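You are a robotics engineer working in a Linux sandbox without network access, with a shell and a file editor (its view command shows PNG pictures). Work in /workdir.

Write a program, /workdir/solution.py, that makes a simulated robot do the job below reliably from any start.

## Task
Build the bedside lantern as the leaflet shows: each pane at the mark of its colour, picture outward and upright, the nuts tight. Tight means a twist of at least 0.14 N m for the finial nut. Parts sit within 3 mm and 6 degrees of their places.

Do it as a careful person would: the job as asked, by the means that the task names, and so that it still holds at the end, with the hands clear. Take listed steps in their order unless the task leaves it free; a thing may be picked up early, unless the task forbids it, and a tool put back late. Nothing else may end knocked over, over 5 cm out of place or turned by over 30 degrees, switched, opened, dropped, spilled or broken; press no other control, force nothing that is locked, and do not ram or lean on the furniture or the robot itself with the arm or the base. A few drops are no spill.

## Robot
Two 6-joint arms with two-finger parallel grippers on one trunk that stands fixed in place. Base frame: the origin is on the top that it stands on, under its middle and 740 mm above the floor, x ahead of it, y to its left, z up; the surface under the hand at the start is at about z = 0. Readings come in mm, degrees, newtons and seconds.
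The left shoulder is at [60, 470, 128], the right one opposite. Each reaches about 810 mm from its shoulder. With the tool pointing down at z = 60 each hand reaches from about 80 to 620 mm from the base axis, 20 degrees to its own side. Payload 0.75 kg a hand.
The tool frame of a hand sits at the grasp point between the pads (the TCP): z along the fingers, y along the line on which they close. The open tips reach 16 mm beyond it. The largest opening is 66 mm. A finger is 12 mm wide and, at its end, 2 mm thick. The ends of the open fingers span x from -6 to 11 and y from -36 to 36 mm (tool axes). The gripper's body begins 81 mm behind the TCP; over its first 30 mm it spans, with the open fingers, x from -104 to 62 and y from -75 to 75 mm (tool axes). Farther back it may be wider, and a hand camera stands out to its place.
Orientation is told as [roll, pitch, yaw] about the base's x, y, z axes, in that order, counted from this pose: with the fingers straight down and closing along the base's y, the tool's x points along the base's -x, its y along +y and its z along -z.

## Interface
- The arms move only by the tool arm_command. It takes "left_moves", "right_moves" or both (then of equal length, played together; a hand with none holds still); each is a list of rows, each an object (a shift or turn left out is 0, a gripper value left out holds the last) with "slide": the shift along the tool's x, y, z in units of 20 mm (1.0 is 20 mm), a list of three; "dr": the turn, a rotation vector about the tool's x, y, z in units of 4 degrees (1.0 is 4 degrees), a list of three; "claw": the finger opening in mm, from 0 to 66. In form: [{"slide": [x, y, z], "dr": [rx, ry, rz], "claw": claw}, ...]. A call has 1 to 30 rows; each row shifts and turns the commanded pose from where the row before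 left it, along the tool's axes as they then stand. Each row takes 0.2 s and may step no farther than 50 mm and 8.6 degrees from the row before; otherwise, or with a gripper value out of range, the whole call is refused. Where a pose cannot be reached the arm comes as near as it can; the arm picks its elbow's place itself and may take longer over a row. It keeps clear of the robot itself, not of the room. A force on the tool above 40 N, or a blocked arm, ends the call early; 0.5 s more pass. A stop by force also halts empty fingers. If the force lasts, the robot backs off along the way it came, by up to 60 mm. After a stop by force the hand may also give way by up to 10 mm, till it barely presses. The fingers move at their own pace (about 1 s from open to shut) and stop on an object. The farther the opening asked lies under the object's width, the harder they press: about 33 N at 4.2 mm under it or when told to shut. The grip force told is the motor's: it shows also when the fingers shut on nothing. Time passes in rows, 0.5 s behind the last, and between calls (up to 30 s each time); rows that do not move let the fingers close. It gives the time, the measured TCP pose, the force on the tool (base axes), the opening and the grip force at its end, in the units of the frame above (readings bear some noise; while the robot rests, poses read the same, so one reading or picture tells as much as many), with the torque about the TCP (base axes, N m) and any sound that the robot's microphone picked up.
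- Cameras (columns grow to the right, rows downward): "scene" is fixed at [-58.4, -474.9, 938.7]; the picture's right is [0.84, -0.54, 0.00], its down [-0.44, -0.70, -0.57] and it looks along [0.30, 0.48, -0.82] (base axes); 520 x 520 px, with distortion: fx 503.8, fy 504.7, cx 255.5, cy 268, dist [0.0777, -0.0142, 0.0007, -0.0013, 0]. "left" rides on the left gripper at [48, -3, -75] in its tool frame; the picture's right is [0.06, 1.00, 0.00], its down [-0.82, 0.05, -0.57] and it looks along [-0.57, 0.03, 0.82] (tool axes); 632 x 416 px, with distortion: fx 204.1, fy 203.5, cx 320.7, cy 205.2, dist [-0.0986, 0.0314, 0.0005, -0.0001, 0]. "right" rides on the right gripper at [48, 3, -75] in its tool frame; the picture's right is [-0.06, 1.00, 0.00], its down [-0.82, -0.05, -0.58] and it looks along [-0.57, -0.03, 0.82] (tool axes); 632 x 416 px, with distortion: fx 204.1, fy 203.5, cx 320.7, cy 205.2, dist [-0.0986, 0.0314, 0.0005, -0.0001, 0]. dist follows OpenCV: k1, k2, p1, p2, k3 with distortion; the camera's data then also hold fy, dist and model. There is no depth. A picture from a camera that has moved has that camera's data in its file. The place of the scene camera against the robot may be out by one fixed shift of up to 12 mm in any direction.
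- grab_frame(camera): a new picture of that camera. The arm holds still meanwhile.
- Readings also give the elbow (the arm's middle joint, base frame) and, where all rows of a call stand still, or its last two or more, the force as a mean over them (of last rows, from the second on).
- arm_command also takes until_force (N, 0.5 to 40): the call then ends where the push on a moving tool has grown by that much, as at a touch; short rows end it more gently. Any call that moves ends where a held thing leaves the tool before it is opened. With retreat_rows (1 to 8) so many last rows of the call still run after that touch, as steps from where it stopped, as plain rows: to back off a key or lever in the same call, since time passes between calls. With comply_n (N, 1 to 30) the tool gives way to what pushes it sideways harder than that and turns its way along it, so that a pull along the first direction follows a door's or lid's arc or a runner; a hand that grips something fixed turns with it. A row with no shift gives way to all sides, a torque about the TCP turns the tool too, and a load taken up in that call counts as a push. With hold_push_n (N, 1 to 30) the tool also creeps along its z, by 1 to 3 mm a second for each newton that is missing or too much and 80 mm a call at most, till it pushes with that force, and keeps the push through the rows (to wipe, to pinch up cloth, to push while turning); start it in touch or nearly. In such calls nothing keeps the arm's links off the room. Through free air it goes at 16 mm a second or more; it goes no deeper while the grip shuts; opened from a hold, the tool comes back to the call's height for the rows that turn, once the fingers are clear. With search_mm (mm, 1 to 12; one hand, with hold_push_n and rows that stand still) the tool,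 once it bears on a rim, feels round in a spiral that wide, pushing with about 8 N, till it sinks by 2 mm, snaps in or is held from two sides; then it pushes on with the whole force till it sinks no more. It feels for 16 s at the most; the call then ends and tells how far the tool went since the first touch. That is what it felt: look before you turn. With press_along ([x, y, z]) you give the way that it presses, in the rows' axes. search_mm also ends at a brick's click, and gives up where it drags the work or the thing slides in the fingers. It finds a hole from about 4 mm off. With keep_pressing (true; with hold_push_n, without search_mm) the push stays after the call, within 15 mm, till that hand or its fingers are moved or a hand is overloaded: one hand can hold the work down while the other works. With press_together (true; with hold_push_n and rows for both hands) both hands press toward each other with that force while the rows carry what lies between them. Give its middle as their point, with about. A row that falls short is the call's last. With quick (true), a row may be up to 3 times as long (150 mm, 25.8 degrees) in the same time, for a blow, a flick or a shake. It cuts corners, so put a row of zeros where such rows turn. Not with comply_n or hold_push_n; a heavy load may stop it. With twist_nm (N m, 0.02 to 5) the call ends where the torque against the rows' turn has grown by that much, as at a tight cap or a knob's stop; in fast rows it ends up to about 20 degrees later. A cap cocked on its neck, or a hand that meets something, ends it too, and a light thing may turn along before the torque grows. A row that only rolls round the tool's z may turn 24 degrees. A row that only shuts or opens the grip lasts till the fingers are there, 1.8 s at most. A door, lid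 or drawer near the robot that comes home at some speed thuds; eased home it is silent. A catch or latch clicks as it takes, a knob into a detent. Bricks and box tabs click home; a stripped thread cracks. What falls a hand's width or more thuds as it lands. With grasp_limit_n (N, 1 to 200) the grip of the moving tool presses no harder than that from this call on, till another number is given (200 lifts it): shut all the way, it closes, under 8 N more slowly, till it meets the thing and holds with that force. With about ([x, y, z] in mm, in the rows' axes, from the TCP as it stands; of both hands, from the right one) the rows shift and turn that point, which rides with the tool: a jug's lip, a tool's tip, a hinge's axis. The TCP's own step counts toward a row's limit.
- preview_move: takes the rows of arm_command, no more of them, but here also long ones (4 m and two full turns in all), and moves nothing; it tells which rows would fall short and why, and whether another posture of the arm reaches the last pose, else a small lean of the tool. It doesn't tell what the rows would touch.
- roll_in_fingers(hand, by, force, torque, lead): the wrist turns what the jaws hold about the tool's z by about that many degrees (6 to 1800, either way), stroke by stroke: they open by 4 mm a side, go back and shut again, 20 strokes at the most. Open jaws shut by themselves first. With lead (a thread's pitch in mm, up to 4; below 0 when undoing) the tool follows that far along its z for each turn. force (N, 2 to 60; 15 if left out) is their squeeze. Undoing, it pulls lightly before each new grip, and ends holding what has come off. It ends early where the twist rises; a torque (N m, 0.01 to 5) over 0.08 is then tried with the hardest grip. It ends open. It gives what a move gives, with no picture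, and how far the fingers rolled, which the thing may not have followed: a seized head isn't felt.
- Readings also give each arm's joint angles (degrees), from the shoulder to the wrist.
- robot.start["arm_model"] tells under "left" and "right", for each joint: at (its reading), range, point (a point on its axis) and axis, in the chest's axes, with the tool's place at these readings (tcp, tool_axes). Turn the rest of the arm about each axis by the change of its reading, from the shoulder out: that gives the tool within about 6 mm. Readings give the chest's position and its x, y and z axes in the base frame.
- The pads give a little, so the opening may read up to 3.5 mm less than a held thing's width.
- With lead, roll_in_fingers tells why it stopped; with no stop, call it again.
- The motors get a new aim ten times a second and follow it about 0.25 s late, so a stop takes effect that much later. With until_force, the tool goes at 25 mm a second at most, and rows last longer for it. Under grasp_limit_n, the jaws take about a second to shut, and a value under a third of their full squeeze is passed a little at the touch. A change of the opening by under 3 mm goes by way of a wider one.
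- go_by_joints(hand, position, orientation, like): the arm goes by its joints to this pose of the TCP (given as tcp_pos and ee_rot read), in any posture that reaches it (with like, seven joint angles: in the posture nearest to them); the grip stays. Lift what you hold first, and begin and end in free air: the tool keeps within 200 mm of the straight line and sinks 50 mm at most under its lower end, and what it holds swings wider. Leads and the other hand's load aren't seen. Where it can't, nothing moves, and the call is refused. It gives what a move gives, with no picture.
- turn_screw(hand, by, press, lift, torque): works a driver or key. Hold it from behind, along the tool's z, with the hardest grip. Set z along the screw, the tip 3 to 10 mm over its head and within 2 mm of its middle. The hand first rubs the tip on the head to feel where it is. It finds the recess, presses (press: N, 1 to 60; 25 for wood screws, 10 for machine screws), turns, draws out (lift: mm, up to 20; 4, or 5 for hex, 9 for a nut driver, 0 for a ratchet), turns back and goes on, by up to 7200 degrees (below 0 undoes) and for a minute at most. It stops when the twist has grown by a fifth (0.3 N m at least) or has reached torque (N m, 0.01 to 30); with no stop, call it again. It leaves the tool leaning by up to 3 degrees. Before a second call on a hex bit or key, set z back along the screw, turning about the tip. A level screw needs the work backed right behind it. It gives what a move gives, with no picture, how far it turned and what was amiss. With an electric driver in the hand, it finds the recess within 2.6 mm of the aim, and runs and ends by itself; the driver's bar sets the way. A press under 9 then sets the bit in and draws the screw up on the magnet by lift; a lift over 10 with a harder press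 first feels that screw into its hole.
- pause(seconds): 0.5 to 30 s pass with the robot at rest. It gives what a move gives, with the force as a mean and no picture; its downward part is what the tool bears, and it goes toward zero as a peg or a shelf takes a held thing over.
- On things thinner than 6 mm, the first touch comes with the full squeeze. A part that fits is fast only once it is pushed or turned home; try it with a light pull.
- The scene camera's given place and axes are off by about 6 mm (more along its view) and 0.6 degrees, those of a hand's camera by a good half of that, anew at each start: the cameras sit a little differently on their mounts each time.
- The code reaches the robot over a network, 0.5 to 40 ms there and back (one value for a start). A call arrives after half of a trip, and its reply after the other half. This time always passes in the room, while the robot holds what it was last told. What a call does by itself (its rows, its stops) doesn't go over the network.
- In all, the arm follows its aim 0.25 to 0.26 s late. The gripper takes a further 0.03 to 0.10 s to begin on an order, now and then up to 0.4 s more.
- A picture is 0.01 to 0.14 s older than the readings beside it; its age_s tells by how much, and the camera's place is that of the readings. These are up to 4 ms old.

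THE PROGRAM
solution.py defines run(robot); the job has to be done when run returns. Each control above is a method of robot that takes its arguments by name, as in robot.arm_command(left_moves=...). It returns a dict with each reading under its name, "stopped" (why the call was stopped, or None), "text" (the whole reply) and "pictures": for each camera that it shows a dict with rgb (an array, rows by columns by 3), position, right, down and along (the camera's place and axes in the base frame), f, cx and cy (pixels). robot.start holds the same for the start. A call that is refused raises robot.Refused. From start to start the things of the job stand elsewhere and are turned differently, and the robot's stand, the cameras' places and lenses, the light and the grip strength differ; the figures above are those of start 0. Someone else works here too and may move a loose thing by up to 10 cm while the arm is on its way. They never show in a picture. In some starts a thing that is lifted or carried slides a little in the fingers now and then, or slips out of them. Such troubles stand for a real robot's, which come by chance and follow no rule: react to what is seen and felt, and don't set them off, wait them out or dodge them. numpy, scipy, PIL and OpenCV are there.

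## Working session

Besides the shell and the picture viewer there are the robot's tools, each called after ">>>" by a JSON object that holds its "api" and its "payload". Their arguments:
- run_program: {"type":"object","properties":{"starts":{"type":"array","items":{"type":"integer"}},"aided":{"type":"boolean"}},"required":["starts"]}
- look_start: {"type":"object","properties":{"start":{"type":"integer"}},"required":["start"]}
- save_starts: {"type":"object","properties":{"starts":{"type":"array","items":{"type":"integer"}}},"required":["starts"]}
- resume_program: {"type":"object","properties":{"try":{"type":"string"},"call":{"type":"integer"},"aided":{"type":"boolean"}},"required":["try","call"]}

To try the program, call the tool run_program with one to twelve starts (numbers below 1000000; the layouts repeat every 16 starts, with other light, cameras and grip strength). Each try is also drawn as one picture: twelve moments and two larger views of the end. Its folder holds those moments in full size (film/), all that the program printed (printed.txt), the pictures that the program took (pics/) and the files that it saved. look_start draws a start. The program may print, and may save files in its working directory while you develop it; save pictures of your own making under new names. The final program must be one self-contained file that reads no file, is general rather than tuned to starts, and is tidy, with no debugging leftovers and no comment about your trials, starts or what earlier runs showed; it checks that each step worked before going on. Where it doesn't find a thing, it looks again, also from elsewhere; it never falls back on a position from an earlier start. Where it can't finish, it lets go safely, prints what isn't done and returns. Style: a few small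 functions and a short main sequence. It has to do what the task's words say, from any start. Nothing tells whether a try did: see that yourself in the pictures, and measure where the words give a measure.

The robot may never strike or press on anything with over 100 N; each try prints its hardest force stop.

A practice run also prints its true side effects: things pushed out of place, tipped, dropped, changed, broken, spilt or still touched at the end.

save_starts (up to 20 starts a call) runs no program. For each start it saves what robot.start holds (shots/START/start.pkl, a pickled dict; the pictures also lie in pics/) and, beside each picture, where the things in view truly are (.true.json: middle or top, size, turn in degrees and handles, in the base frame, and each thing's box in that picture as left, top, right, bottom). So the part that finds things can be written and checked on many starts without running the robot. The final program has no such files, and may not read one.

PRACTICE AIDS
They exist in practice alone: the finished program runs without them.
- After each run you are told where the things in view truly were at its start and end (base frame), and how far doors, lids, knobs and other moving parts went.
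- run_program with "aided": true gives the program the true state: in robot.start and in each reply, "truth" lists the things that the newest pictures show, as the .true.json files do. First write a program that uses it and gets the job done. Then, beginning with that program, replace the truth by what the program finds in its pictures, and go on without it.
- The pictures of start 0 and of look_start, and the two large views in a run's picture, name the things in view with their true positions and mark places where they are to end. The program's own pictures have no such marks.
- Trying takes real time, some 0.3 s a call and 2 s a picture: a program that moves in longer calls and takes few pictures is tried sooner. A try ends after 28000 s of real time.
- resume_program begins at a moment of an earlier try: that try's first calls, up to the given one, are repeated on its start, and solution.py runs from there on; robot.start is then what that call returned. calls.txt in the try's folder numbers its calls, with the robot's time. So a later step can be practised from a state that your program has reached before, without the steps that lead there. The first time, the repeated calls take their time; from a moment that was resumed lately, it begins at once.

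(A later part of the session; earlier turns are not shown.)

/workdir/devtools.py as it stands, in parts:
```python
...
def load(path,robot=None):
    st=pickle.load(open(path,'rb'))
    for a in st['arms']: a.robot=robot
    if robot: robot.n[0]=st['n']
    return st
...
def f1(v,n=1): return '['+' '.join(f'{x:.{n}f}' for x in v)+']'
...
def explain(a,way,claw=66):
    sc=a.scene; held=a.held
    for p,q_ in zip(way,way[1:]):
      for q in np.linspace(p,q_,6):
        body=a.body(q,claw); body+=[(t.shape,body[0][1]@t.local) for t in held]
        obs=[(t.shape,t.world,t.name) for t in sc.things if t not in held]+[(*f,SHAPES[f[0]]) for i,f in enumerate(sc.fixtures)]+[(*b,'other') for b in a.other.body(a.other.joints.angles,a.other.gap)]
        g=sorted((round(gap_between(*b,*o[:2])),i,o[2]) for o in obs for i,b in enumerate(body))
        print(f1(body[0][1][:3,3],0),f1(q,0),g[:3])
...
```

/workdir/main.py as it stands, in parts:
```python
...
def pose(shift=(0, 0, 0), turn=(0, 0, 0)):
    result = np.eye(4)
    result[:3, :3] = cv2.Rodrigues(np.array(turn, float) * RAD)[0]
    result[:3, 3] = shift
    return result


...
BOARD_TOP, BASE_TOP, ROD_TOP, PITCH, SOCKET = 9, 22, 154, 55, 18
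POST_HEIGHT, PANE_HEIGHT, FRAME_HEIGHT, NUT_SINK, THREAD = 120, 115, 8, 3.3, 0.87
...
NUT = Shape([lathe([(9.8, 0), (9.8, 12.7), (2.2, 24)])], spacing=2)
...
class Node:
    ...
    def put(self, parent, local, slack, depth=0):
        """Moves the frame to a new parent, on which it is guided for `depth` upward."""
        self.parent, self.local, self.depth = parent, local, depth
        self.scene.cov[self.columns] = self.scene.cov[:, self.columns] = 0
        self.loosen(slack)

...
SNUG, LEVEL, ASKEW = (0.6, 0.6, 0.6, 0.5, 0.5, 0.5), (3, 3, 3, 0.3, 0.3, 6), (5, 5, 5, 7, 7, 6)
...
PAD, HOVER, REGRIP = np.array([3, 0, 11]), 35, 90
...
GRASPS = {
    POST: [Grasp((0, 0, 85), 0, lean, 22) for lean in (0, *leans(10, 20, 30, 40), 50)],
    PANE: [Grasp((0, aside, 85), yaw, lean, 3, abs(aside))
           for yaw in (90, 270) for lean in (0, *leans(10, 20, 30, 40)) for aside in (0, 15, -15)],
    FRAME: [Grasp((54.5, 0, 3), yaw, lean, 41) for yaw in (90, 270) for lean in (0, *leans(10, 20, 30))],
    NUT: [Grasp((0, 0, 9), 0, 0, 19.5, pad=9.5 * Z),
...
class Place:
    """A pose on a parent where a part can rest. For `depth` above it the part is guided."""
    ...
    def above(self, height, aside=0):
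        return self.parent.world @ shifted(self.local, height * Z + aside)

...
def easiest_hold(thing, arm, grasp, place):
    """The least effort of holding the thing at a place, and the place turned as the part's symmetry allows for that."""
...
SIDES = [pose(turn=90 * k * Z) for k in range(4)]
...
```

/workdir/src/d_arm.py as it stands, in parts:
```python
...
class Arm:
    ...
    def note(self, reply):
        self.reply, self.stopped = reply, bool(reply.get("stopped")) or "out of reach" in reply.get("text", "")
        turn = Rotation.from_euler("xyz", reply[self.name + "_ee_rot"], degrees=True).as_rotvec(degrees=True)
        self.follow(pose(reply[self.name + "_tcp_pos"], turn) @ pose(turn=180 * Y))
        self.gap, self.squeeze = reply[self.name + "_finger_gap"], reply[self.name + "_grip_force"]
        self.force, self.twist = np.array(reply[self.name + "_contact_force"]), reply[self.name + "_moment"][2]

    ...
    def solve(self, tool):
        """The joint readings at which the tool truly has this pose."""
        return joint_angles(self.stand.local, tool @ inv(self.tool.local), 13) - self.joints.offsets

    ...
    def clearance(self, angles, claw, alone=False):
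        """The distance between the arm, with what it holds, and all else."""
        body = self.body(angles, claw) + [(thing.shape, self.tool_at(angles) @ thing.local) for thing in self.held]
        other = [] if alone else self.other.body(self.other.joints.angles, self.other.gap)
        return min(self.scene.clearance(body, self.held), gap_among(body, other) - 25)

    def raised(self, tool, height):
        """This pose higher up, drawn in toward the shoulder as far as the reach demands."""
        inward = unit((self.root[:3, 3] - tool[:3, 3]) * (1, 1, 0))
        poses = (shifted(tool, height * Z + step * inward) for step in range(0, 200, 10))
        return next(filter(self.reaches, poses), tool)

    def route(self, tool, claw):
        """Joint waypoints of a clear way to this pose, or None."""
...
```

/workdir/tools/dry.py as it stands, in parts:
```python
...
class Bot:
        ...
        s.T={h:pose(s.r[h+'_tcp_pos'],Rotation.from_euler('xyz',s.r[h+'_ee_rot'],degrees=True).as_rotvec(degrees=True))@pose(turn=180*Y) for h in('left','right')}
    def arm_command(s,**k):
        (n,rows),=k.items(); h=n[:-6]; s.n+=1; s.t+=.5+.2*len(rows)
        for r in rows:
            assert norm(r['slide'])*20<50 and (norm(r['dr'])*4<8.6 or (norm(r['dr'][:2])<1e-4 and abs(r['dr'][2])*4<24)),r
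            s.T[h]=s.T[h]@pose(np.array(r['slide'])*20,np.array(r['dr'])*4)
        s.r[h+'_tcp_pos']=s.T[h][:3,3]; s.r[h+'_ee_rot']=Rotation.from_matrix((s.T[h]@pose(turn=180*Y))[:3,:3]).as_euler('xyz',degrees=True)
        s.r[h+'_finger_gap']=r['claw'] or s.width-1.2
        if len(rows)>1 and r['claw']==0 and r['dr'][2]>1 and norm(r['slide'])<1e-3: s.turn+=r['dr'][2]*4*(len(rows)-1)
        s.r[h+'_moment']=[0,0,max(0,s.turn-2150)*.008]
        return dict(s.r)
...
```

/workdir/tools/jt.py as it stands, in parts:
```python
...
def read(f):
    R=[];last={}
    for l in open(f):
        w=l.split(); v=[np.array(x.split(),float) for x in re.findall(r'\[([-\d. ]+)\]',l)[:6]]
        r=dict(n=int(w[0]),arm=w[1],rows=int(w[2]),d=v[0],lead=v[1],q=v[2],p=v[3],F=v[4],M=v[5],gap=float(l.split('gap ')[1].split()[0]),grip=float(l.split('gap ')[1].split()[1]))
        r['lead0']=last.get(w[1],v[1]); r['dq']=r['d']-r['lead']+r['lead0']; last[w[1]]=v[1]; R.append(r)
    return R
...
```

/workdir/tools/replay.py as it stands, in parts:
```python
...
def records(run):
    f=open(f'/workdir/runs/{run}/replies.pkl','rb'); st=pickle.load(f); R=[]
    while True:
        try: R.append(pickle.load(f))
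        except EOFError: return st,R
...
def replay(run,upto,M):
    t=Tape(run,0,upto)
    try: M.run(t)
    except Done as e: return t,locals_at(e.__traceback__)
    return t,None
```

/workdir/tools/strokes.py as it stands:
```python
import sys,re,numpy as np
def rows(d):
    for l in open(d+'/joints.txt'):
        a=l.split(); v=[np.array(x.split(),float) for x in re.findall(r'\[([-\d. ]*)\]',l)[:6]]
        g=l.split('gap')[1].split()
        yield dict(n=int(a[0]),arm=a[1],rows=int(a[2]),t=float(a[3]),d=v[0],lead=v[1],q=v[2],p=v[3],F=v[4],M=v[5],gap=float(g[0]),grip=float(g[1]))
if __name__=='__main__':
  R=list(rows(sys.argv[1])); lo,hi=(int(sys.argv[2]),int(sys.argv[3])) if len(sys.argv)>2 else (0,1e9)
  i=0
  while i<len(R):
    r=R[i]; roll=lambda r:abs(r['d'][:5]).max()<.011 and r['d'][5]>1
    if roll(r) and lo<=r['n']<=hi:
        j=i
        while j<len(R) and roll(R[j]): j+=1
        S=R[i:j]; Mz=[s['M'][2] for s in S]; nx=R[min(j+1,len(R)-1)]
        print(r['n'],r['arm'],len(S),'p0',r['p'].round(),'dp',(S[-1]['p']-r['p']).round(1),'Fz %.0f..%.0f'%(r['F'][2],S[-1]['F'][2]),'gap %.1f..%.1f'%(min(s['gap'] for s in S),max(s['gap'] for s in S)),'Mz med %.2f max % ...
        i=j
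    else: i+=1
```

```bash
cd /workdir && cat > /tmp/sl.py <<'EOF'
import sys,glob,re; sys.path[:0]=['/workdir/tools']
from strokes import *
for run in sys.argv[1:]:
 for d in sorted(glob.glob(f'/workdir/runs/{run}_start*')):
    R=list(rows(d)); L=open(d+'/log.txt').read().split('\n')
    for i,l in enumerate(L):
        if l.startswith('SITE'):
            n0=int(L[i-1].split()[0]); n1=next(int(x.split()[0]) for x in L[i:] if 'SLIDE_BASE' in x or 'MISHAP' in x or 'WATCH' in x); arm=L[i-1].split()[2]
            S=[r for r in R if n0<r['n']<=n1 and r['arm']==arm and r['p'][2]<60]
            if len(S)>1:
                print(d[14:],'L%d'%(int(d.split('start')[1])%16),' '.join('%.0f/%.1f/%.0f'%(np.linalg.norm((b['p']-a['p'])[:2]),abs(b['lead'][0]),b['F'][2]) for a,b in zip(S,S[1:]))[:250])
EOF
python3 /tmp/sl.py 050 043 041 040
```

```text
050_start115 L3 8/1.5/1 7/2.0/3 8/2.5/4 11/2.4/5 7/2.8/5 14/2.5/6 11/2.6/4 9/2.9/3 6/2.9/6
050_start116 L4 7/1.7/4 7/2.2/5 13/2.0/4 5/2.7/4 14/2.5/4 8/3.0/5 10/3.1/1 18/2.4/4
050_start117 L5 0/2.4/7 0/3.5/6 22/2.1/-1 4/3.0/10 6/3.5/4 9/3.7/2 26/2.0/4
050_start120 L8 4/2.0/3 6/2.5/4 7/2.9/3 9/3.0/4 11/3.0/4 9/3.2/2 12/3.0/1 12/2.9/3 8/3.2/-0 16/2.6/4
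050_start121 L9 7/1.4/-0 6/1.9/1 7/2.3/4 8/2.5/2 12/2.4/1 10/2.5/1 10/2.5/1 11/2.4/-0 9/2.1/3
050_start125 L13 1/2.4/13 5/3.0/11 12/3.0/8 2/4.0/9 29/2.2/4 1/3.3/9 3/4.1/8 5/4.9/5 3/6.0/7 5/7.0/5 18/6.5/7 1/0.0/2 0/1.1/2 1/2.1/-2 0/3.2/-0 1/0.0/-3
050_start126 L14 6/1.8/4 9/2.0/5 6/2.6/4 12/2.4/5 8/2.8/7 15/2.3/6 4/3.2/5 19/2.1/4
050_start127 L15 5/2.0/-2 2/3.0/2 23/1.6/4 0/2.8/2 9/3.0/3 1/4.1/7 0/5.2/6 0/0.1/-2
050_start127 L15 3/0.0/6 0/1.0/0 3/2.0/6
050_start97 L1 7/1.7/2 8/2.0/2 9/2.4/6 17/1.6/4 7/2.1/4 9/2.3/0
043_start103 L7 0/2.4/11 8/2.7/5 3/3.5/8 6/4.0/8 14/3.6/6
043_start106 L10 5/1.8/3 7/2.3/5 6/2.8/4 8/3.1/7 12/3.0/3 8/3.3/3 15/2.8/4 10/3.0/3 8/3.4/2 25/1.9/4 2/2.8/4 15/2.3/3
043_start107 L11 6/1.6/3 5/2.2/5 8/2.5/4 14/2.2/2 8/2.6/3 12/2.5/3 9/2.4/5
043_start110 L14 0/2.1/10 19/1.3/5 1/2.5/7 13/2.3/5 4/3.0/7 15/2.5/7
043_start111 L15 4/1.8/10 17/1.3/4 6/1.6/3 8/2.0/4 6/2.6/5 2/3.3/5 0/4.2/7 1/5.1/11 1/0.2/-1
043_start97 L1 11/1.3/-0 1/2.6/6 16/1.7/5 5/2.7/7 13/2.4/-1 10/2.5/3 5/2.8/7
041_start100 L4 4/1.9/1 9/2.1/-0 8/2.3/0 9/2.5/-1 14/2.2/2 10/2.3/-0 12/2.2/0 9/2.4/1 6/2.1/2
041_start103 L7 3/2.0/4 7/2.5/1 11/2.5/3 4/2.8/5
041_start104 L8 8/1.5/-1 2/2.4/2 9/2.4/1 14/2.2/-1 9/2.4/0 8/2.6/4 13/2.4/1 9/2.7/3 10/2.8/1 16/2.2/-1
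041_start105 L9 7/1.4/-2 7/1.8/-2 7/2.2/0 10/2.3/3 8/2.6/2 10/2.6/2 10/2.6/1 12/2.5/0 8/2.4/3
041_start106 L10 8/1.4/1 7/1.8/-0 9/2.0/1 10/2.2/0 11/2.3/2 12/2.2/2 11/2.3/0 11/2.3/1 12/2.2/0 11/2.1/1 11/2.2/-1 11/1.8/1
041_start107 L11 9/1.3/1 7/1.8/1 11/1.8/0 7/2.2/0 10/2.4/3 9/2.6/4 10/2.5/4
041_start109 L13 6/2.0/8 13/2.0/4 2/3.1/4 16/2.5/3 3/2.8/0 10/3.2/3 9/3.4/3 1/4.3/3 0/5.4/10 0/6.4/6 5/7.0/7
041_start110 L14 7/1.5/-0 8/1.8/1 8/2.1/2 11/2.1/2 11/1.9/1 14/1.6/-0 8/2.0/2 10/2.0/1
041_start97 L1 5/2.0/2 7/2.5/5 17/1.8/4 6/2.4/6 17/1.4/5 5/2.3/6 8/2.5/11 5/2.4/8
040_start1 L1 11/1.2/0 6/1.8/3 8/2.2/2 12/2.0/4 16/1.4/4 6/2.2/5 16/1.3/4
040_start10 L10 6/1.4/1 10/1.6/-1 10/2.0/-0 12/1.9/1 10/2.0/0 10/2.2/-2 14/2.0/-0 11/2.1/1 13/1.9/-0 10/2.1/1 10/2.3/3 11/2.1/-0
040_start13 L13 5/2.2/5 13/2.1/4 2/3.2/4 10/3.2/7 12/3.1/-1 12/3.1/4 3/4.0/2 1/4.8/6 0/5.8/4 3/6.6/9
040_start14 L14 3/2.2/6 12/2.1/3 8/2.4/2 7/2.7/1 25/1.2/2 0/0.2/5 0/0.5/3 1/1.1/3 1/1.6/2
040_start15 L15 3/2.2/4 14/2.0/1 5/2.6/1 15/2.2/3 1/3.5/5 1/4.3/8 1/5.2/9 1/6.2/11
040_start3 L3 7/1.3/-2 8/1.6/1 10/1.7/0 8/2.0/-1 11/2.0/1 11/1.9/-1 13/1.5/1 10/1.8/0 6/1.9/1
040_start4 L4 7/1.4/-0 9/1.8/0 10/1.9/1 11/2.0/-0 10/2.1/-0 12/2.1/-1 10/2.2/1 12/2.1/-1 7/2.0/1
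040_start5 L5 1/2.3/6 9/2.5/2 10/2.7/4 8/3.0/2 14/2.6/-0 13/2.5/1 6/2.8/6
040_start7 L7 5/2.1/1 8/2.5/1 12/2.4/1
040_start8 L8 6/1.5/1 8/1.8/2 8/2.1/-1 10/2.1/1 11/2.2/-2 11/2.2/2 9/2.5/2 10/2.6/3 12/2.6/-2 13/2.4/2 10/2.1/2
```

```bash
cd /workdir && grep  "INSERTED\|NOTIN\|DONE\|MISHAP\|STOPPED\|PLAN\|SITE\|INSPECT\|THREAD" runs/050_start117/log.txt | awk '$1>1180' | cut -c1-150 | head -50; grep -B4 -A1 "MISHAP" runs/050_start115/log.txt | cut -c1-150 | grep -v look; cat /tmp/rf.py
```

```text
SITE [224.5 21.8 9.1] from [280.5 53.8 9.1 -0.1 0.0 0.8]
1224 DONE nut t 1291.0 cpu 103 base [222.1 21.9 10.0 0.3 0.4 0.2]
1230 INSPECT nut True [435.7 -271.2 8.8] tilt 0 true[426 -276 21]y-156.0t0 d[-10 -5 0]
1230 PLAN nut [436 -271 9] right lean -0.0 effort [0, 32] to [169 -34 161] last 0.2 s
1247 MISHAP in set_down the right arm finds no clear way
1266 INSERTED nut depth 0 at [3.2 0.9 -0.4] [0.4 -0.6 -0.0] true[428 -274 21]y-157.0t2 d[-11 -4 1]
1276 INSPECT base True [222.6 23.1 9.1] tilt 1 true[217 20 86]y-91.0t0 d[-6 -3 -0]
1282 INSPECT nut True [438.4 -269.4 8.4] tilt 0 true[429 -274 21]y-157.0t0 d[-9 -5 1]
1282 PLAN nut [438 -269 8] right lean -0.0 effort [0, 32] to [169 -32 160] last 0.3 s
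1302 MISHAP in set_down the right arm finds no clear way
1320 INSERTED nut depth 0 at [0.9 -1.3 -0.3] [0.3 -0.0 -0.1] true[429 -275 21]y-157.0t2 d[-11 -4 1]
1330 INSPECT base True [222.2 23.0 9.6] tilt 1 true[217 20 86]y-91.0t0 d[-6 -3 -1]
1336 INSPECT nut True [438.9 -270.8 8.8] tilt 0 true[429 -275 21]y-157.0t0 d[-10 -4 0]
1336 PLAN nut [439 -271 9] right lean -0.0 effort [0, 32] to [169 -33 161] last 0.3 s
1353 MISHAP in set_down the right arm finds no clear way
1372 INSERTED nut depth 0 at [3.4 2.3 -0.1] [0.5 -0.9 0.3] true[432 -273 21]y-157.0t2 d[-11 -4 -1]
1382 INSPECT base True [222.5 23.2 10.1] tilt 1 true[217 20 86]y-91.0t0 d[-6 -3 -1]
1388 INSPECT nut True [442.2 -268.1 9.0] tilt 0 true[433 -273 21]y-157.0t0 d[-9 -5 0]
1388 PLAN nut [442 -268 9] right lean -0.0 effort [0, 32] to [169 -32 161] last 4.7 s
1441 NOTIN nut depth 3.3 at [-1.8 -0.7 -3.4] [0.7 -0.8 0.3] true[162 -34 172]y82.0t0 d[-6 -2 1]
1484 NOTIN nut depth 3.3 at [-1.7 -0.7 -3.4] [0.6 -0.6 0.0] true[162 -36 172]y82.0t0 d[-7 -2 1]
1523 NOTIN nut depth 3.3 at [-1.9 -0.7 -3.2] [-0.3 -0.5 0.0] true[161 -40 172]y83.0t0 d[-7 -2 1]
1528 MISHAP in set_down the base is not where it was
1533 STOPPED right stopped in row 6 (right hand): the force on the tool passed its limit at 47 N (the readings are from after the stop); the commanded
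1533 MISHAP in set_down the right arm was stopped on its way
1536 STOPPED right stopped in row 8 (right hand): the force on the tool passed its limit at 46 N (the readings are from after the stop); the commanded
1536 MISHAP in set_down the right arm was stopped on its way
1539 STOPPED right stopped in row 5 (right hand): the force on the tool passed its limit at 44 N (the readings are from after the stop); the commanded
1539 MISHAP in set_down the right arm was stopped on its way
1542 STOPPED right stopped in row 5 (right hand): the force on the tool passed its limit at 53 N (the readings are from after the stop); the commanded
1542 MISHAP in set_down the right arm was stopped on its way
1546 MISHAP in set_down the right arm finds no clear way
1550 MISHAP in check_hold the nut is not between the fingers
1550 MISHAP in set_down the nut is not between the fingers
1560 INSPECT base False [222.0 20.4 11.5] tilt 1 true[265 -160 93]y64.0t92 d[42 -180 5]
1612 INSPECT base False [93.0 -134.0 0.0] tilt 0 true[265 -160 93]y64.0t93 d[172 -26 16]
1618 INSPECT base False [81.0 -20.0 0.0] tilt 0 true[265 -160 93]y64.0t93 d[184 -140 16]
1624 INSPECT base False [54.0 -155.0 0.0] tilt 0 true[265 -160 93]y65.0t93 d[211 -5 16]
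1098   along 30.0 at [-0.1 1.8 31.9] [0.3 0.1 0.3] F [-1 6 -2] gap 18.2 
1100 CHECK_HOLD l t 1118.2 gap 18.2 [183.3 3.7 208.4] [0.4 -0.2 1.0 -0.4 0.3 0.0] true[188 4 199]y123.0t0 d[4 0 -2]
1101 MISHAP in set_down the left arm finds no clear way
1105  track l 0.89 [0.1 0.1 0.0 -0.1 -0.0 0.1] tilt 0.4
--
1146   along 29.9 at [0.1 1.6 31.1] [0.1 0.1 0.1] F [-2 11 -4] gap 17.9 
1148 CHECK_HOLD l t 1175.2 gap 17.9 [182.0 3.3 204.2] [1.3 -0.3 -1.5 -0.6 0.3 0.0] true[189 3 198]y125.0t0 d[6 -1 -1]
1149 MISHAP in set_down the left arm finds no clear way
1153  track l 0.89 [0.2 -0.2 0.0 -0.0 -0.0 0.1] tilt 0.5
--
1197   along 30.1 at [-0.5 1.7 31.1] [0.5 -0.0 -0.3] F [-3 10 -5] gap 17.7 
1199 CHECK_HOLD l t 1234.5 gap 17.7 [183.8 5.2 204.6] [0.2 -0.2 -1.1 -0.4 0.5 -0.0] true[189 5 198]y127.0t1 d[5 -0 -1]
1200 MISHAP in set_down the left arm finds no clear way
1204  track l 0.89 [0.1 -0.2 -0.0 0.0 -0.0 0.0] tilt 0.5
import sys; sys.path[:0]=['/workdir','/workdir/tools']
from devtools import *
st=load('runs/043_start97/s14.pkl'); arms=st['arms']; base=st['base']; roof=st['parts'][-1]; a=arms[0]
roof.put(roof.scene.table,pose((42.7,180.2,-2.1),179.7*Z),SNUG)
seat=Place(base, pose((FRAME_TOP - 6) * Z), 6)
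arm,grasp,start,end,last=plan(arms,roof,seat,[],[])
print(arm.name,f1(unpose(grasp.tool)))
T=start.above(32)@grasp.tool
arm.joints.angles=arm.solve(T); roof.put(arm.tool,inv(grasp.tool),SNUG); arm.gap=12.9
arms[1].joints.angles=arms[1].solve(arms[1].home)
goal=arm.raised(end.above(6)@grasp.tool,HOVER)
print('start',f1(arm.joints.angles),arm.clearance(arm.joints.angles,13),'goal',f1(arm.solve(goal)),arm.clearance(arm.solve(goal),13))
print(arm.route(goal,13))
for up in (40,90,160,240): print(up,f1(arm.raised(T,up)[:3,3]),arm.reaches(arm.raised(T,up)),f1(arm.solve(arm.raised(T,up))),round(arm.clearance(arm.solve(arm.raised(T,up)),13)))
explain(arm,[arm.joints.angles,arm.solve(arm.raised(T,160)),arm.solve(arm.raised(goal,40)),arm.solve(goal)],13)
```

```bash
cd /workdir && export OMP_NUM_THREADS=1 && cat > /tmp/rf2.py <<'EOF'
import sys; sys.path[:0]=['/workdir','/workdir/tools']
from devtools import *
import replay
def at(run,state,upto,fn):
    """replay from saved state is not possible mid-step: emulate by placing the arm at the logged reply"""
run,sn,n,name=sys.argv[1],sys.argv[2],int(sys.argv[3]),sys.argv[4]
st=load(f'runs/{run}/{sn}.pkl'); arms=st['arms']; base=st['base']; nuts=st['parts'][4]
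start,R=replay.records(run)
for a in arms:
    r=next(x[2] for x in R[n-1::-1] if x[0]=='arm_command' and a.name+'_moves' in x[1]); a.note(r)
arm=[a for a in arms if a.name==name][0]
nut=[t for t in nuts if t.parent is not base][0]
g=GRASPS[NUT][0]; nut.grasp=g; nut.put(arm.tool,inv(g.tool),SNUG)
rods=[Place(base, side @ pose((PITCH, PITCH, ROD_TOP - NUT_SINK)), NUT_SINK, plumb=True) for side in SIDES]
rod=min(rods,key=lambda r:norm(r.above(0)[:2,3]-np.array(sys.argv[5:7],float)))
e,end=easiest_hold(nut,arm,g,rod); print('effort',e)
goal=arm.raised(end.above(end.depth)@inv(nut.local),HOVER)
print('start',f1(arm.joints.angles),arm.clearance(arm.joints.angles,arm.gap),'goal',f1(arm.solve(goal)),arm.clearance(arm.solve(goal),arm.gap))
print(arm.route(goal,arm.gap))
explain(arm,[arm.joints.angles,arm.solve(arm.raised(arm.tool.world,160)),arm.solve(arm.raised(goal,40)),arm.solve(goal)],arm.gap)
EOF
grep "saved" runs/050_start117/log.txt | tail -2;  grep "saved\|PLAN nut" runs/050_start115/log.txt | cut -c1-110| sed -n 10,22p; python3 /tmp/rf2.py 050_start117 s12 1246 right 169 -34
```

```text
saved s11 at call 987
saved s12 at call 1224
saved s09 at call 775
saved s10 at call 833
839 PLAN nut [325 -373 9] right lean -0.0 effort [0, 46] to [298 -43 160] last 0.4 s
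saved s11 at call 1041
1047 PLAN nut [296 -251 9] right lean -0.0 effort [0, 9] to [184 1 156] STOP 7.0 s
1085 PLAN nut [185 1 157] left lean -0.0 effort [8, 35] to [296 59 160] last 0.8 s
1136 PLAN nut [183 2 155] left lean -0.0 effort [6, 35] to [296 59 159] last 0.8 s
1183 PLAN nut [184 3 155] left lean -0.0 effort [6, 35] to [296 59 159] last 0.7 s
1234 PLAN nut [185 3 155] left lean -0.0 effort [6, 38] to [296 59 159] last 1.5 s
saved s12 at call 1472
1478 PLAN nut [407 -334 9] right lean -0.0 effort [0, 34] to [194 -46 160] last 0.3 s
saved s13 at call 1691
1697 PLAN nut [530 -274 0] right lean -0.0 effort [0, 15] to [186 10 156] STOP 5.8 s
effort 32.081157728275336
start [27.9 30.3 85.9 -2.1 65.8 22.5] 34.778129089357094 goal [76.3 28.5 58.7 -1.5 94.7 -167.7] 34.99835324279624
[array([27.91, 30.31, 85.95, -2.06, 65.79, 22.46]), array([  76.28,   29.6 ,   49.27,   -1.48,  103.01, -167.63]), array([  76.26,   28.46,   58.68,   -1.48,   94.74, -167.7 ])]
[438 -271 63] [28 30 86 -2 66 22] [(35, 0, 'RACKS'), (37, 3, 'RACKS'), (38, 3, 'BOARD')]
[443 -268 94] [28 29 82 -2 71 22] [(61, 3, 'RACKS'), (63, 0, 'RACKS'), (69, 3, 'BOARD')]
[446 -267 126] [28 28 77 -2 77 22] [(55, 2, 'ARM_FOOT'), (65, 1, 'MAST'), (70, 3, 'LEAFLET')]
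[446 -267 158] [28 26 73 -2 83 22] [(57, 1, 'MAST'), (64, 2, 'ARM_FOOT'), (70, 3, 'LEAFLET')]
[444 -268 191] [28 25 69 -2 88 22] [(63, 3, 'RACKS'), (72, 2, 'ARM_FOOT'), (75, 3, 'LEAFLET')]
[438 -271 223] [28 24 64 -2 94 22] [(51, 0, 'RACKS'), (62, 1, 'RACKS'), (79, 3, 'RACKS')]
[438 -271 223] [28 24 64 -2 94 22] [(51, 0, 'RACKS'), (62, 1, 'RACKS'), (79, 3, 'RACKS')]
[404 -208 230] [38 25 61 -2 96 -16] [(52, 3, 'LEAFLET'), (60, 0, 'MAST'), (84, 2, 'ARM_FOOT')]
[358 -151 237] [47 26 58 -2 98 -54] [(55, 3, 'MAST'), (75, 1, 'top frame'), (75, 2, 'RACKS')]
[303 -102 244] [57 27 55 -2 99 -92] [(50, 0, 'nut'), (58, 3, 'base'), (63, 3, 'LEAFLET')]
[239 -62 251] [67 28 52 -2 101 -130] [(54, 0, 'nut'), (56, 0, 'yellow pane'), (59, 1, 'base')]
[169 -34 258] [76 30 49 -1 103 -168] [(66, 2, 'RACKS'), (67, 0, 'red pane'), (67, 0, 'yellow pane')]
[169 -34 258] [76 30 49 -1 103 -168] [(66, 2, 'RACKS'), (67, 0, 'red pane'), (67, 0, 'yellow pane')]
[169 -34 250] [76 29 51 -1 101 -168] [(59, 0, 'red pane'), (59, 0, 'yellow pane'), (60, 1, 'base')]
[169 -34 242] [76 29 53 -1 100 -168] [(52, 0, 'red pane'), (52, 0, 'yellow pane'), (53, 1, 'base')]
[169 -33 234] [76 29 55 -1 98 -168] [(51, 3, 'base'), (53, 0, 'base'), (58, 3, 'red pane')]
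[169 -34 226] [76 29 57 -1 96 -168] [(43, 3, 'base'), (45, 0, 'base'), (51, 3, 'red pane')]
[169 -34 218] [76 28 59 -1 95 -168] [(35, 3, 'base'), (37, 0, 'base'), (43, 3, 'top frame')]
```

```bash
cd /workdir; cat build.sh; wc -l src/*.py; cat src/d_arm.py
```

```text
#!/bin/sh
cd /workdir; cat src/*.py > main.py; python3 -c "import main"
  118 src/a_geometry.py
  124 src/b_shapes.py
  246 src/c_vision.py
  251 src/d_arm.py
  310 src/e_look.py
  129 src/f_plan.py
  248 src/g_handle.py
  207 src/h_steps.py
 1633 total
# ---------------------------------------------------------------- the arms

REACH_OF_JOINTS = np.array([9, 9, 7, 4, 4, 2])
SHOULDER, YIELDING, LAST_JOINT = np.eye(6)[[1, 4, 5]]


class Arm:
    """One arm: its calibrated tool and camera, and its motion."""

    def __init__(self, robot, scene, name):
        self.robot, self.scene, self.name = robot, scene, name
        self.side = 1 if name == "left" else -1
        self.root = pose((60, 470 * self.side, 128))
        self.other, self.mount, self.tension = None, None, np.zeros(6)
        scene.fixtures.append((ARM_FOOT, self.root))
        self.stand = Node(scene, None, self.root, (4, 2, 1.5, 0.25, 0.25, 0.25))
        self.joints = Joints(scene, self.stand, slack=(0.8, 0.5, 0.5, 2.5, 1.5, 2.5))
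        self.tool = Node(scene, self.joints, slack=(0.5, 0.5, 0.7, 0.15, 0.15, 0.15))
        picture = robot.start["pictures"][name]
        self.note(robot.start)
        self.command, self.claw, self.in_step = self.reading, 66, False
        self.camera = Node(scene, self.tool, inv(self.reading) @ camera_pose(picture), (2.5, 2.5, 5, 0.3, 0.3, 0.3))

    def note(self, reply):
        self.reply, self.stopped = reply, bool(reply.get("stopped")) or "out of reach" in reply.get("text", "")
        turn = Rotation.from_euler("xyz", reply[self.name + "_ee_rot"], degrees=True).as_rotvec(degrees=True)
        self.follow(pose(reply[self.name + "_tcp_pos"], turn) @ pose(turn=180 * Y))
        self.gap, self.squeeze = reply[self.name + "_finger_gap"], reply[self.name + "_grip_force"]
        self.force, self.twist = np.array(reply[self.name + "_contact_force"]), reply[self.name + "_moment"][2]

    def follow(self, reading):
        angles = joint_angles(self.root, reading)
        if self.joints.angles.any():
            travel = min(norm((angles - self.joints.angles) * (2, 2, 2, 1, 1, 1)) / 150, 1)
            self.tool.loosen(np.array([0.25, 0.25, 0.25, 0.06, 0.06, 0.06]) * math.sqrt(travel))
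        self.reading, self.joints.angles = reading, angles

    def solve(self, tool):
        """The joint readings at which the tool truly has this pose."""
        return joint_angles(self.stand.local, tool @ inv(self.tool.local), 13) - self.joints.offsets

    def tool_at(self, angles):
        return joint_frames(self.stand.local, angles + self.joints.offsets)[-1] @ self.tool.local

    def range_to(self, frame):
        return norm((frame - self.root)[:2, 3])

    def reaches(self, tool):
        angles = self.solve(tool)
        return bool(np.all((LOWEST <= angles) & (angles <= HIGHEST)))

    def play(self, path, claw=None):
        """Commands a list of joint angles, one for each row. Tells if the arm has followed."""
        self.claw = self.claw if claw is None else claw
        for batch in itertools.batched(path, 30):
            rows = []
            for angles in batch:
                goal = joint_frames(self.root, angles)[-1]
                step, self.command = unpose(inv(self.command) @ goal), goal
                rows.append({"slide": list(step[:3] / 20), "dr": list(step[3:] / 4), "claw": self.claw})
            try:
                self.note(self.robot.arm_command(**{self.name + "_moves": rows}))
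            except self.robot.Refused:
                self.stopped = True
            if self.stopped:
                self.command, self.in_step = self.reading, False
                return False
        return True

    def get_in_step(self):
        """After a stop the robot's own aim is known only roughly; an absolute move sets it anew."""
        turn = Rotation.from_matrix((self.command @ pose(turn=180 * Y))[:3, :3]).as_euler("xyz", degrees=True)
        with contextlib.suppress(self.robot.Refused):
            self.note(self.robot.go_by_joints(hand=self.name, position=list(self.command[:3, 3]), orientation=list(turn),
                                              like=self.reply[self.name + "_joint angles"]))
            self.in_step = True

    @property
    def held(self):
        return [thing for thing in self.scene.things if thing.parent is self.tool]

    @property
    def aim(self):
        return joint_angles(self.root, self.command)

    @property
    def lead(self):
        return self.aim - self.joints.angles - self.allowance(self.joints.angles)

    def allowance(self, angles):
        """How far the command has to lie ahead of the joints, against their friction and the arm's weight."""
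        upper, fore = np.sin(np.cumsum(angles[1:3]) * RAD)
        load = upper + 0.75 * fore
        return self.tension * (0.1, 0.05 + 0.5 * abs(load), 0.48, 0.1, 0.15, 0.08) - (0, 0.95 * load, 0.5 * fore, 0, 0, 0)

    def rows(self, waypoints, pace, lead=0):
        """Commands, row by row, for a way through the waypoints at about this many mm a row, with a soft start and stop."""
        fine = [self.aim]
        for start, goal in itertools.pairwise([self.joints.angles, *waypoints]):
            count = 1 + int(abs(goal - start).max() / 2)
            for angles in np.linspace(start, goal, count + 1)[1:]:
                self.tension = np.clip(self.tension + (goal - start) / count / 0.12, -1, 1)
                fine.append(angles + self.allowance(angles) + lead)
        frames = [joint_frames(self.root, angles)[-1] for angles in fine]
        steps = np.array([unpose(inv(a) @ b) for a, b in zip(frames, frames[1:])])
        cost = np.r_[0, np.cumsum(np.maximum(norm(steps[:, :3], axis=1) / pace, norm(steps[:, 3:], axis=1) / 8) + 1e-6)]
        speed = np.ones(1) if cost[-1] <= 0.5 else np.r_[0.5, np.ones(max(math.ceil(cost[-1] - 1), 0)), 0.5]
        marks = np.cumsum(speed) / speed.sum() * cost[-1]
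        return list(np.array([np.interp(marks, cost, column) for column in np.array(fine).T]).T)

    def body(self, angles, claw):
        frames = joint_frames(self.stand.local, angles + self.joints.offsets)
        tool = frames[-1] @ self.tool.local
        return [(jaws(round(claw)), tool), (HOUSING, tool), (ARM_TUBE, frames[3])]

    def clearance(self, angles, claw, alone=False):
        """The distance between the arm, with what it holds, and all else."""
        body = self.body(angles, claw) + [(thing.shape, self.tool_at(angles) @ thing.local) for thing in self.held]
        other = [] if alone else self.other.body(self.other.joints.angles, self.other.gap)
        return min(self.scene.clearance(body, self.held), gap_among(body, other) - 25)

    def raised(self, tool, height):
        """This pose higher up, drawn in toward the shoulder as far as the reach demands."""
        inward = unit((self.root[:3, 3] - tool[:3, 3]) * (1, 1, 0))
        poses = (shifted(tool, height * Z + step * inward) for step in range(0, 200, 10))
        return next(filter(self.reaches, poses), tool)

    def route(self, tool, claw):
        """Joint waypoints of a clear way to this pose, or None."""
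        start, goal = self.joints.angles, self.solve(tool)
        if self.clearance(goal, claw) < 3:
            return None
        at_ends = min(self.clearance(start, claw), self.clearance(goal, claw)) - 1.5

        @functools.cache
        def clear(a, b, needed):
            steps = list(np.linspace(a, b, 2 + int(norm(np.subtract(b, a) * REACH_OF_JOINTS) / 20)))
            return all(self.clearance(angles, claw) > needed for angles in steps[3::4] + steps)

        lifts = sorted(itertools.product((0, 40, 90, 160, 240), repeat=2), key=sum)
        detours = [[], [self.home], *([pointing((x, y * self.side, 300), -60 * self.side, 30)] for x in (280, 400) for y in (150, 0))]
        margins = [(14, 0 * X), *((6, 40 * aside) for aside in (0 * X, X, -X, Y, -Y))]
        for (margin, aside), detour, (up, down) in itertools.product(margins, detours, lifts):
            stops = self.raised(shifted(self.tool.world, aside), up), *detour, self.raised(shifted(tool, aside), down)
            way = [start, *map(self.solve, stops), goal]
            if all(clear(tuple(a), tuple(b), min(margin, at_ends)) for a, b in itertools.pairwise(way)):
                return way[1:]
        return None

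    def try_travel(self, tool, claw=None):
        """By a clear way to a true tool pose. Tells if there was a way."""
        if not self.in_step:
            self.get_in_step()
        way = self.route(tool, max(self.gap, claw or 0))
        if way is None:
            return False
        path = self.rows(way, 35)
        if not self.play(path + path[-1:], claw):
            raise Mishap(f"the {self.name} arm was stopped on its way")
        return True

    def travel(self, tool, claw=None):
        """Goes to a pose, and to that end sends the arms home if they are in each other's way."""
        for mover in (self.other, self, self.other, self):
            if self.try_travel(tool, claw):
                return
            if mover.away:
                mover.try_travel(mover.home)
        raise Mishap(f"the {self.name} arm finds no clear way")

    @property
    def home(self):
        return pointing((135, 345 * self.side, 280), -60 * self.side)

    @property
    def away(self):
        return norm(self.tool.world - self.home) > 40

    def park(self):
        if self.away:
            self.travel(self.home)

    def slide(self, tool):
        """On a straight line to a true tool pose, keeping up whatever lead the command has over the joints."""
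        lead, start = self.lead, self.tool.world
        count = 1 + int(norm(tool[:3, 3] - start[:3, 3]) / 10)
        return self.play(self.rows([self.solve(between(start, tool, (k + 1) / count)) for k in range(count)], 12, lead))

    def relax(self):
        """Takes the command back to the joints, so that the hand presses on nothing."""
        self.tension = np.zeros(6)
        self.play(self.rows([self.joints.angles], 12))

    def press(self):
        """Bears straight down from the shoulder and the elbow alone, too lightly for the held thing to slip."""
        for _ in range(3):
            if abs(missing := 0.42 * min(self.squeeze, 33) - self.force[2]) > 2.5:
                self.play([self.aim + np.clip(missing, -15, 15) * np.array([0, 0.08, 0.04, 0, 0, 0])])

    def shift(self, way):
        return self.slide(shifted(self.tool.world, way))

    def before_dip(self, frame, drop):
        """The pose from which a dip by so much leads to this frame."""
        shoulder = self.stand.local @ pose(turn=(self.joints.angles + self.joints.offsets)[0] * Z)
        return shoulder @ pose(turn=-drop / self.range_to(frame) / RAD * Y) @ inv(shoulder) @ frame

    def nudge(self, step):
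        """A fine move of the joints. The robot ignores very small turns, so the last joint rocks a little meanwhile."""
        aim, angles, before = self.aim, self.joints.angles, self.allowance(self.joints.angles)
        self.tension = np.clip(self.tension + step / 0.12, -1, 1)
        step = step + SHOULDER * (self.allowance(angles + step) - before)
        return self.play([aim + 0.4 * step + LAST_JOINT, aim + step - 0.7 * LAST_JOINT, aim + step])

    def dip(self, drop):
        """Lowers the hand from the shoulder alone, so that no other joint slips and the hand keeps its line."""
        return self.nudge(SHOULDER * drop / self.range_to(self.tool.world) / RAD)

    def steer(self, local, target, tolerance=0.5):
        """Swings a frame that rides on the tool over a target from the wrist alone, whose light joints stick the least."""
        for attempt in range(6):
            tool = self.tool.world
            frame, wrist = tool @ local, moved(tool, -HAND * Z)
            error = np.r_[(target - frame)[:2, 3], 0, 0.8 * unpose(target @ inv(frame))[5]]
            effect = np.c_[np.cross(np.eye(3), frame[:3, 3] - wrist) * RAD * (1, 1, 0.3), 0.8 * Z].T
            turn = np.linalg.lstsq(effect, error)[0]
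            if norm(effect @ turn) < tolerance + 0.05 * attempt:
                return
            self.nudge(0.8 * (self.solve(pose(wrist, turn) @ pose(-wrist) @ tool) - self.solve(tool)))

    def wiggle(self):
        """Small circles of the wrist, which free a part that has caught in its guides."""
        angles = np.arange(12) * math.pi / 3
        self.play([*self.aim + np.c_[np.zeros((12, 3)), np.sin(angles), np.cos(angles), 1.5 * np.sin(angles / 2)], self.aim])

    def roll(self, angle):
        """Turns the last joint, after the wrist has given way to whatever pushes it aside."""
        start = self.aim + YIELDING * (self.joints.angles - self.aim)
        return self.play(np.linspace(start, np.r_[start[:5], angle], 2 + int(abs(angle - start[5]) / 23)))

    def grip(self, claw):
        self.play([self.aim] * 3, claw)

    def photo(self):
        picture = self.robot.grab_frame(camera=self.name)["pictures"][self.name]
        if self.mount is None:
            self.mount = inv(self.reading) @ camera_pose(picture)
        self.follow(camera_pose(picture) @ inv(self.mount))
        return Photo(picture, self)
```

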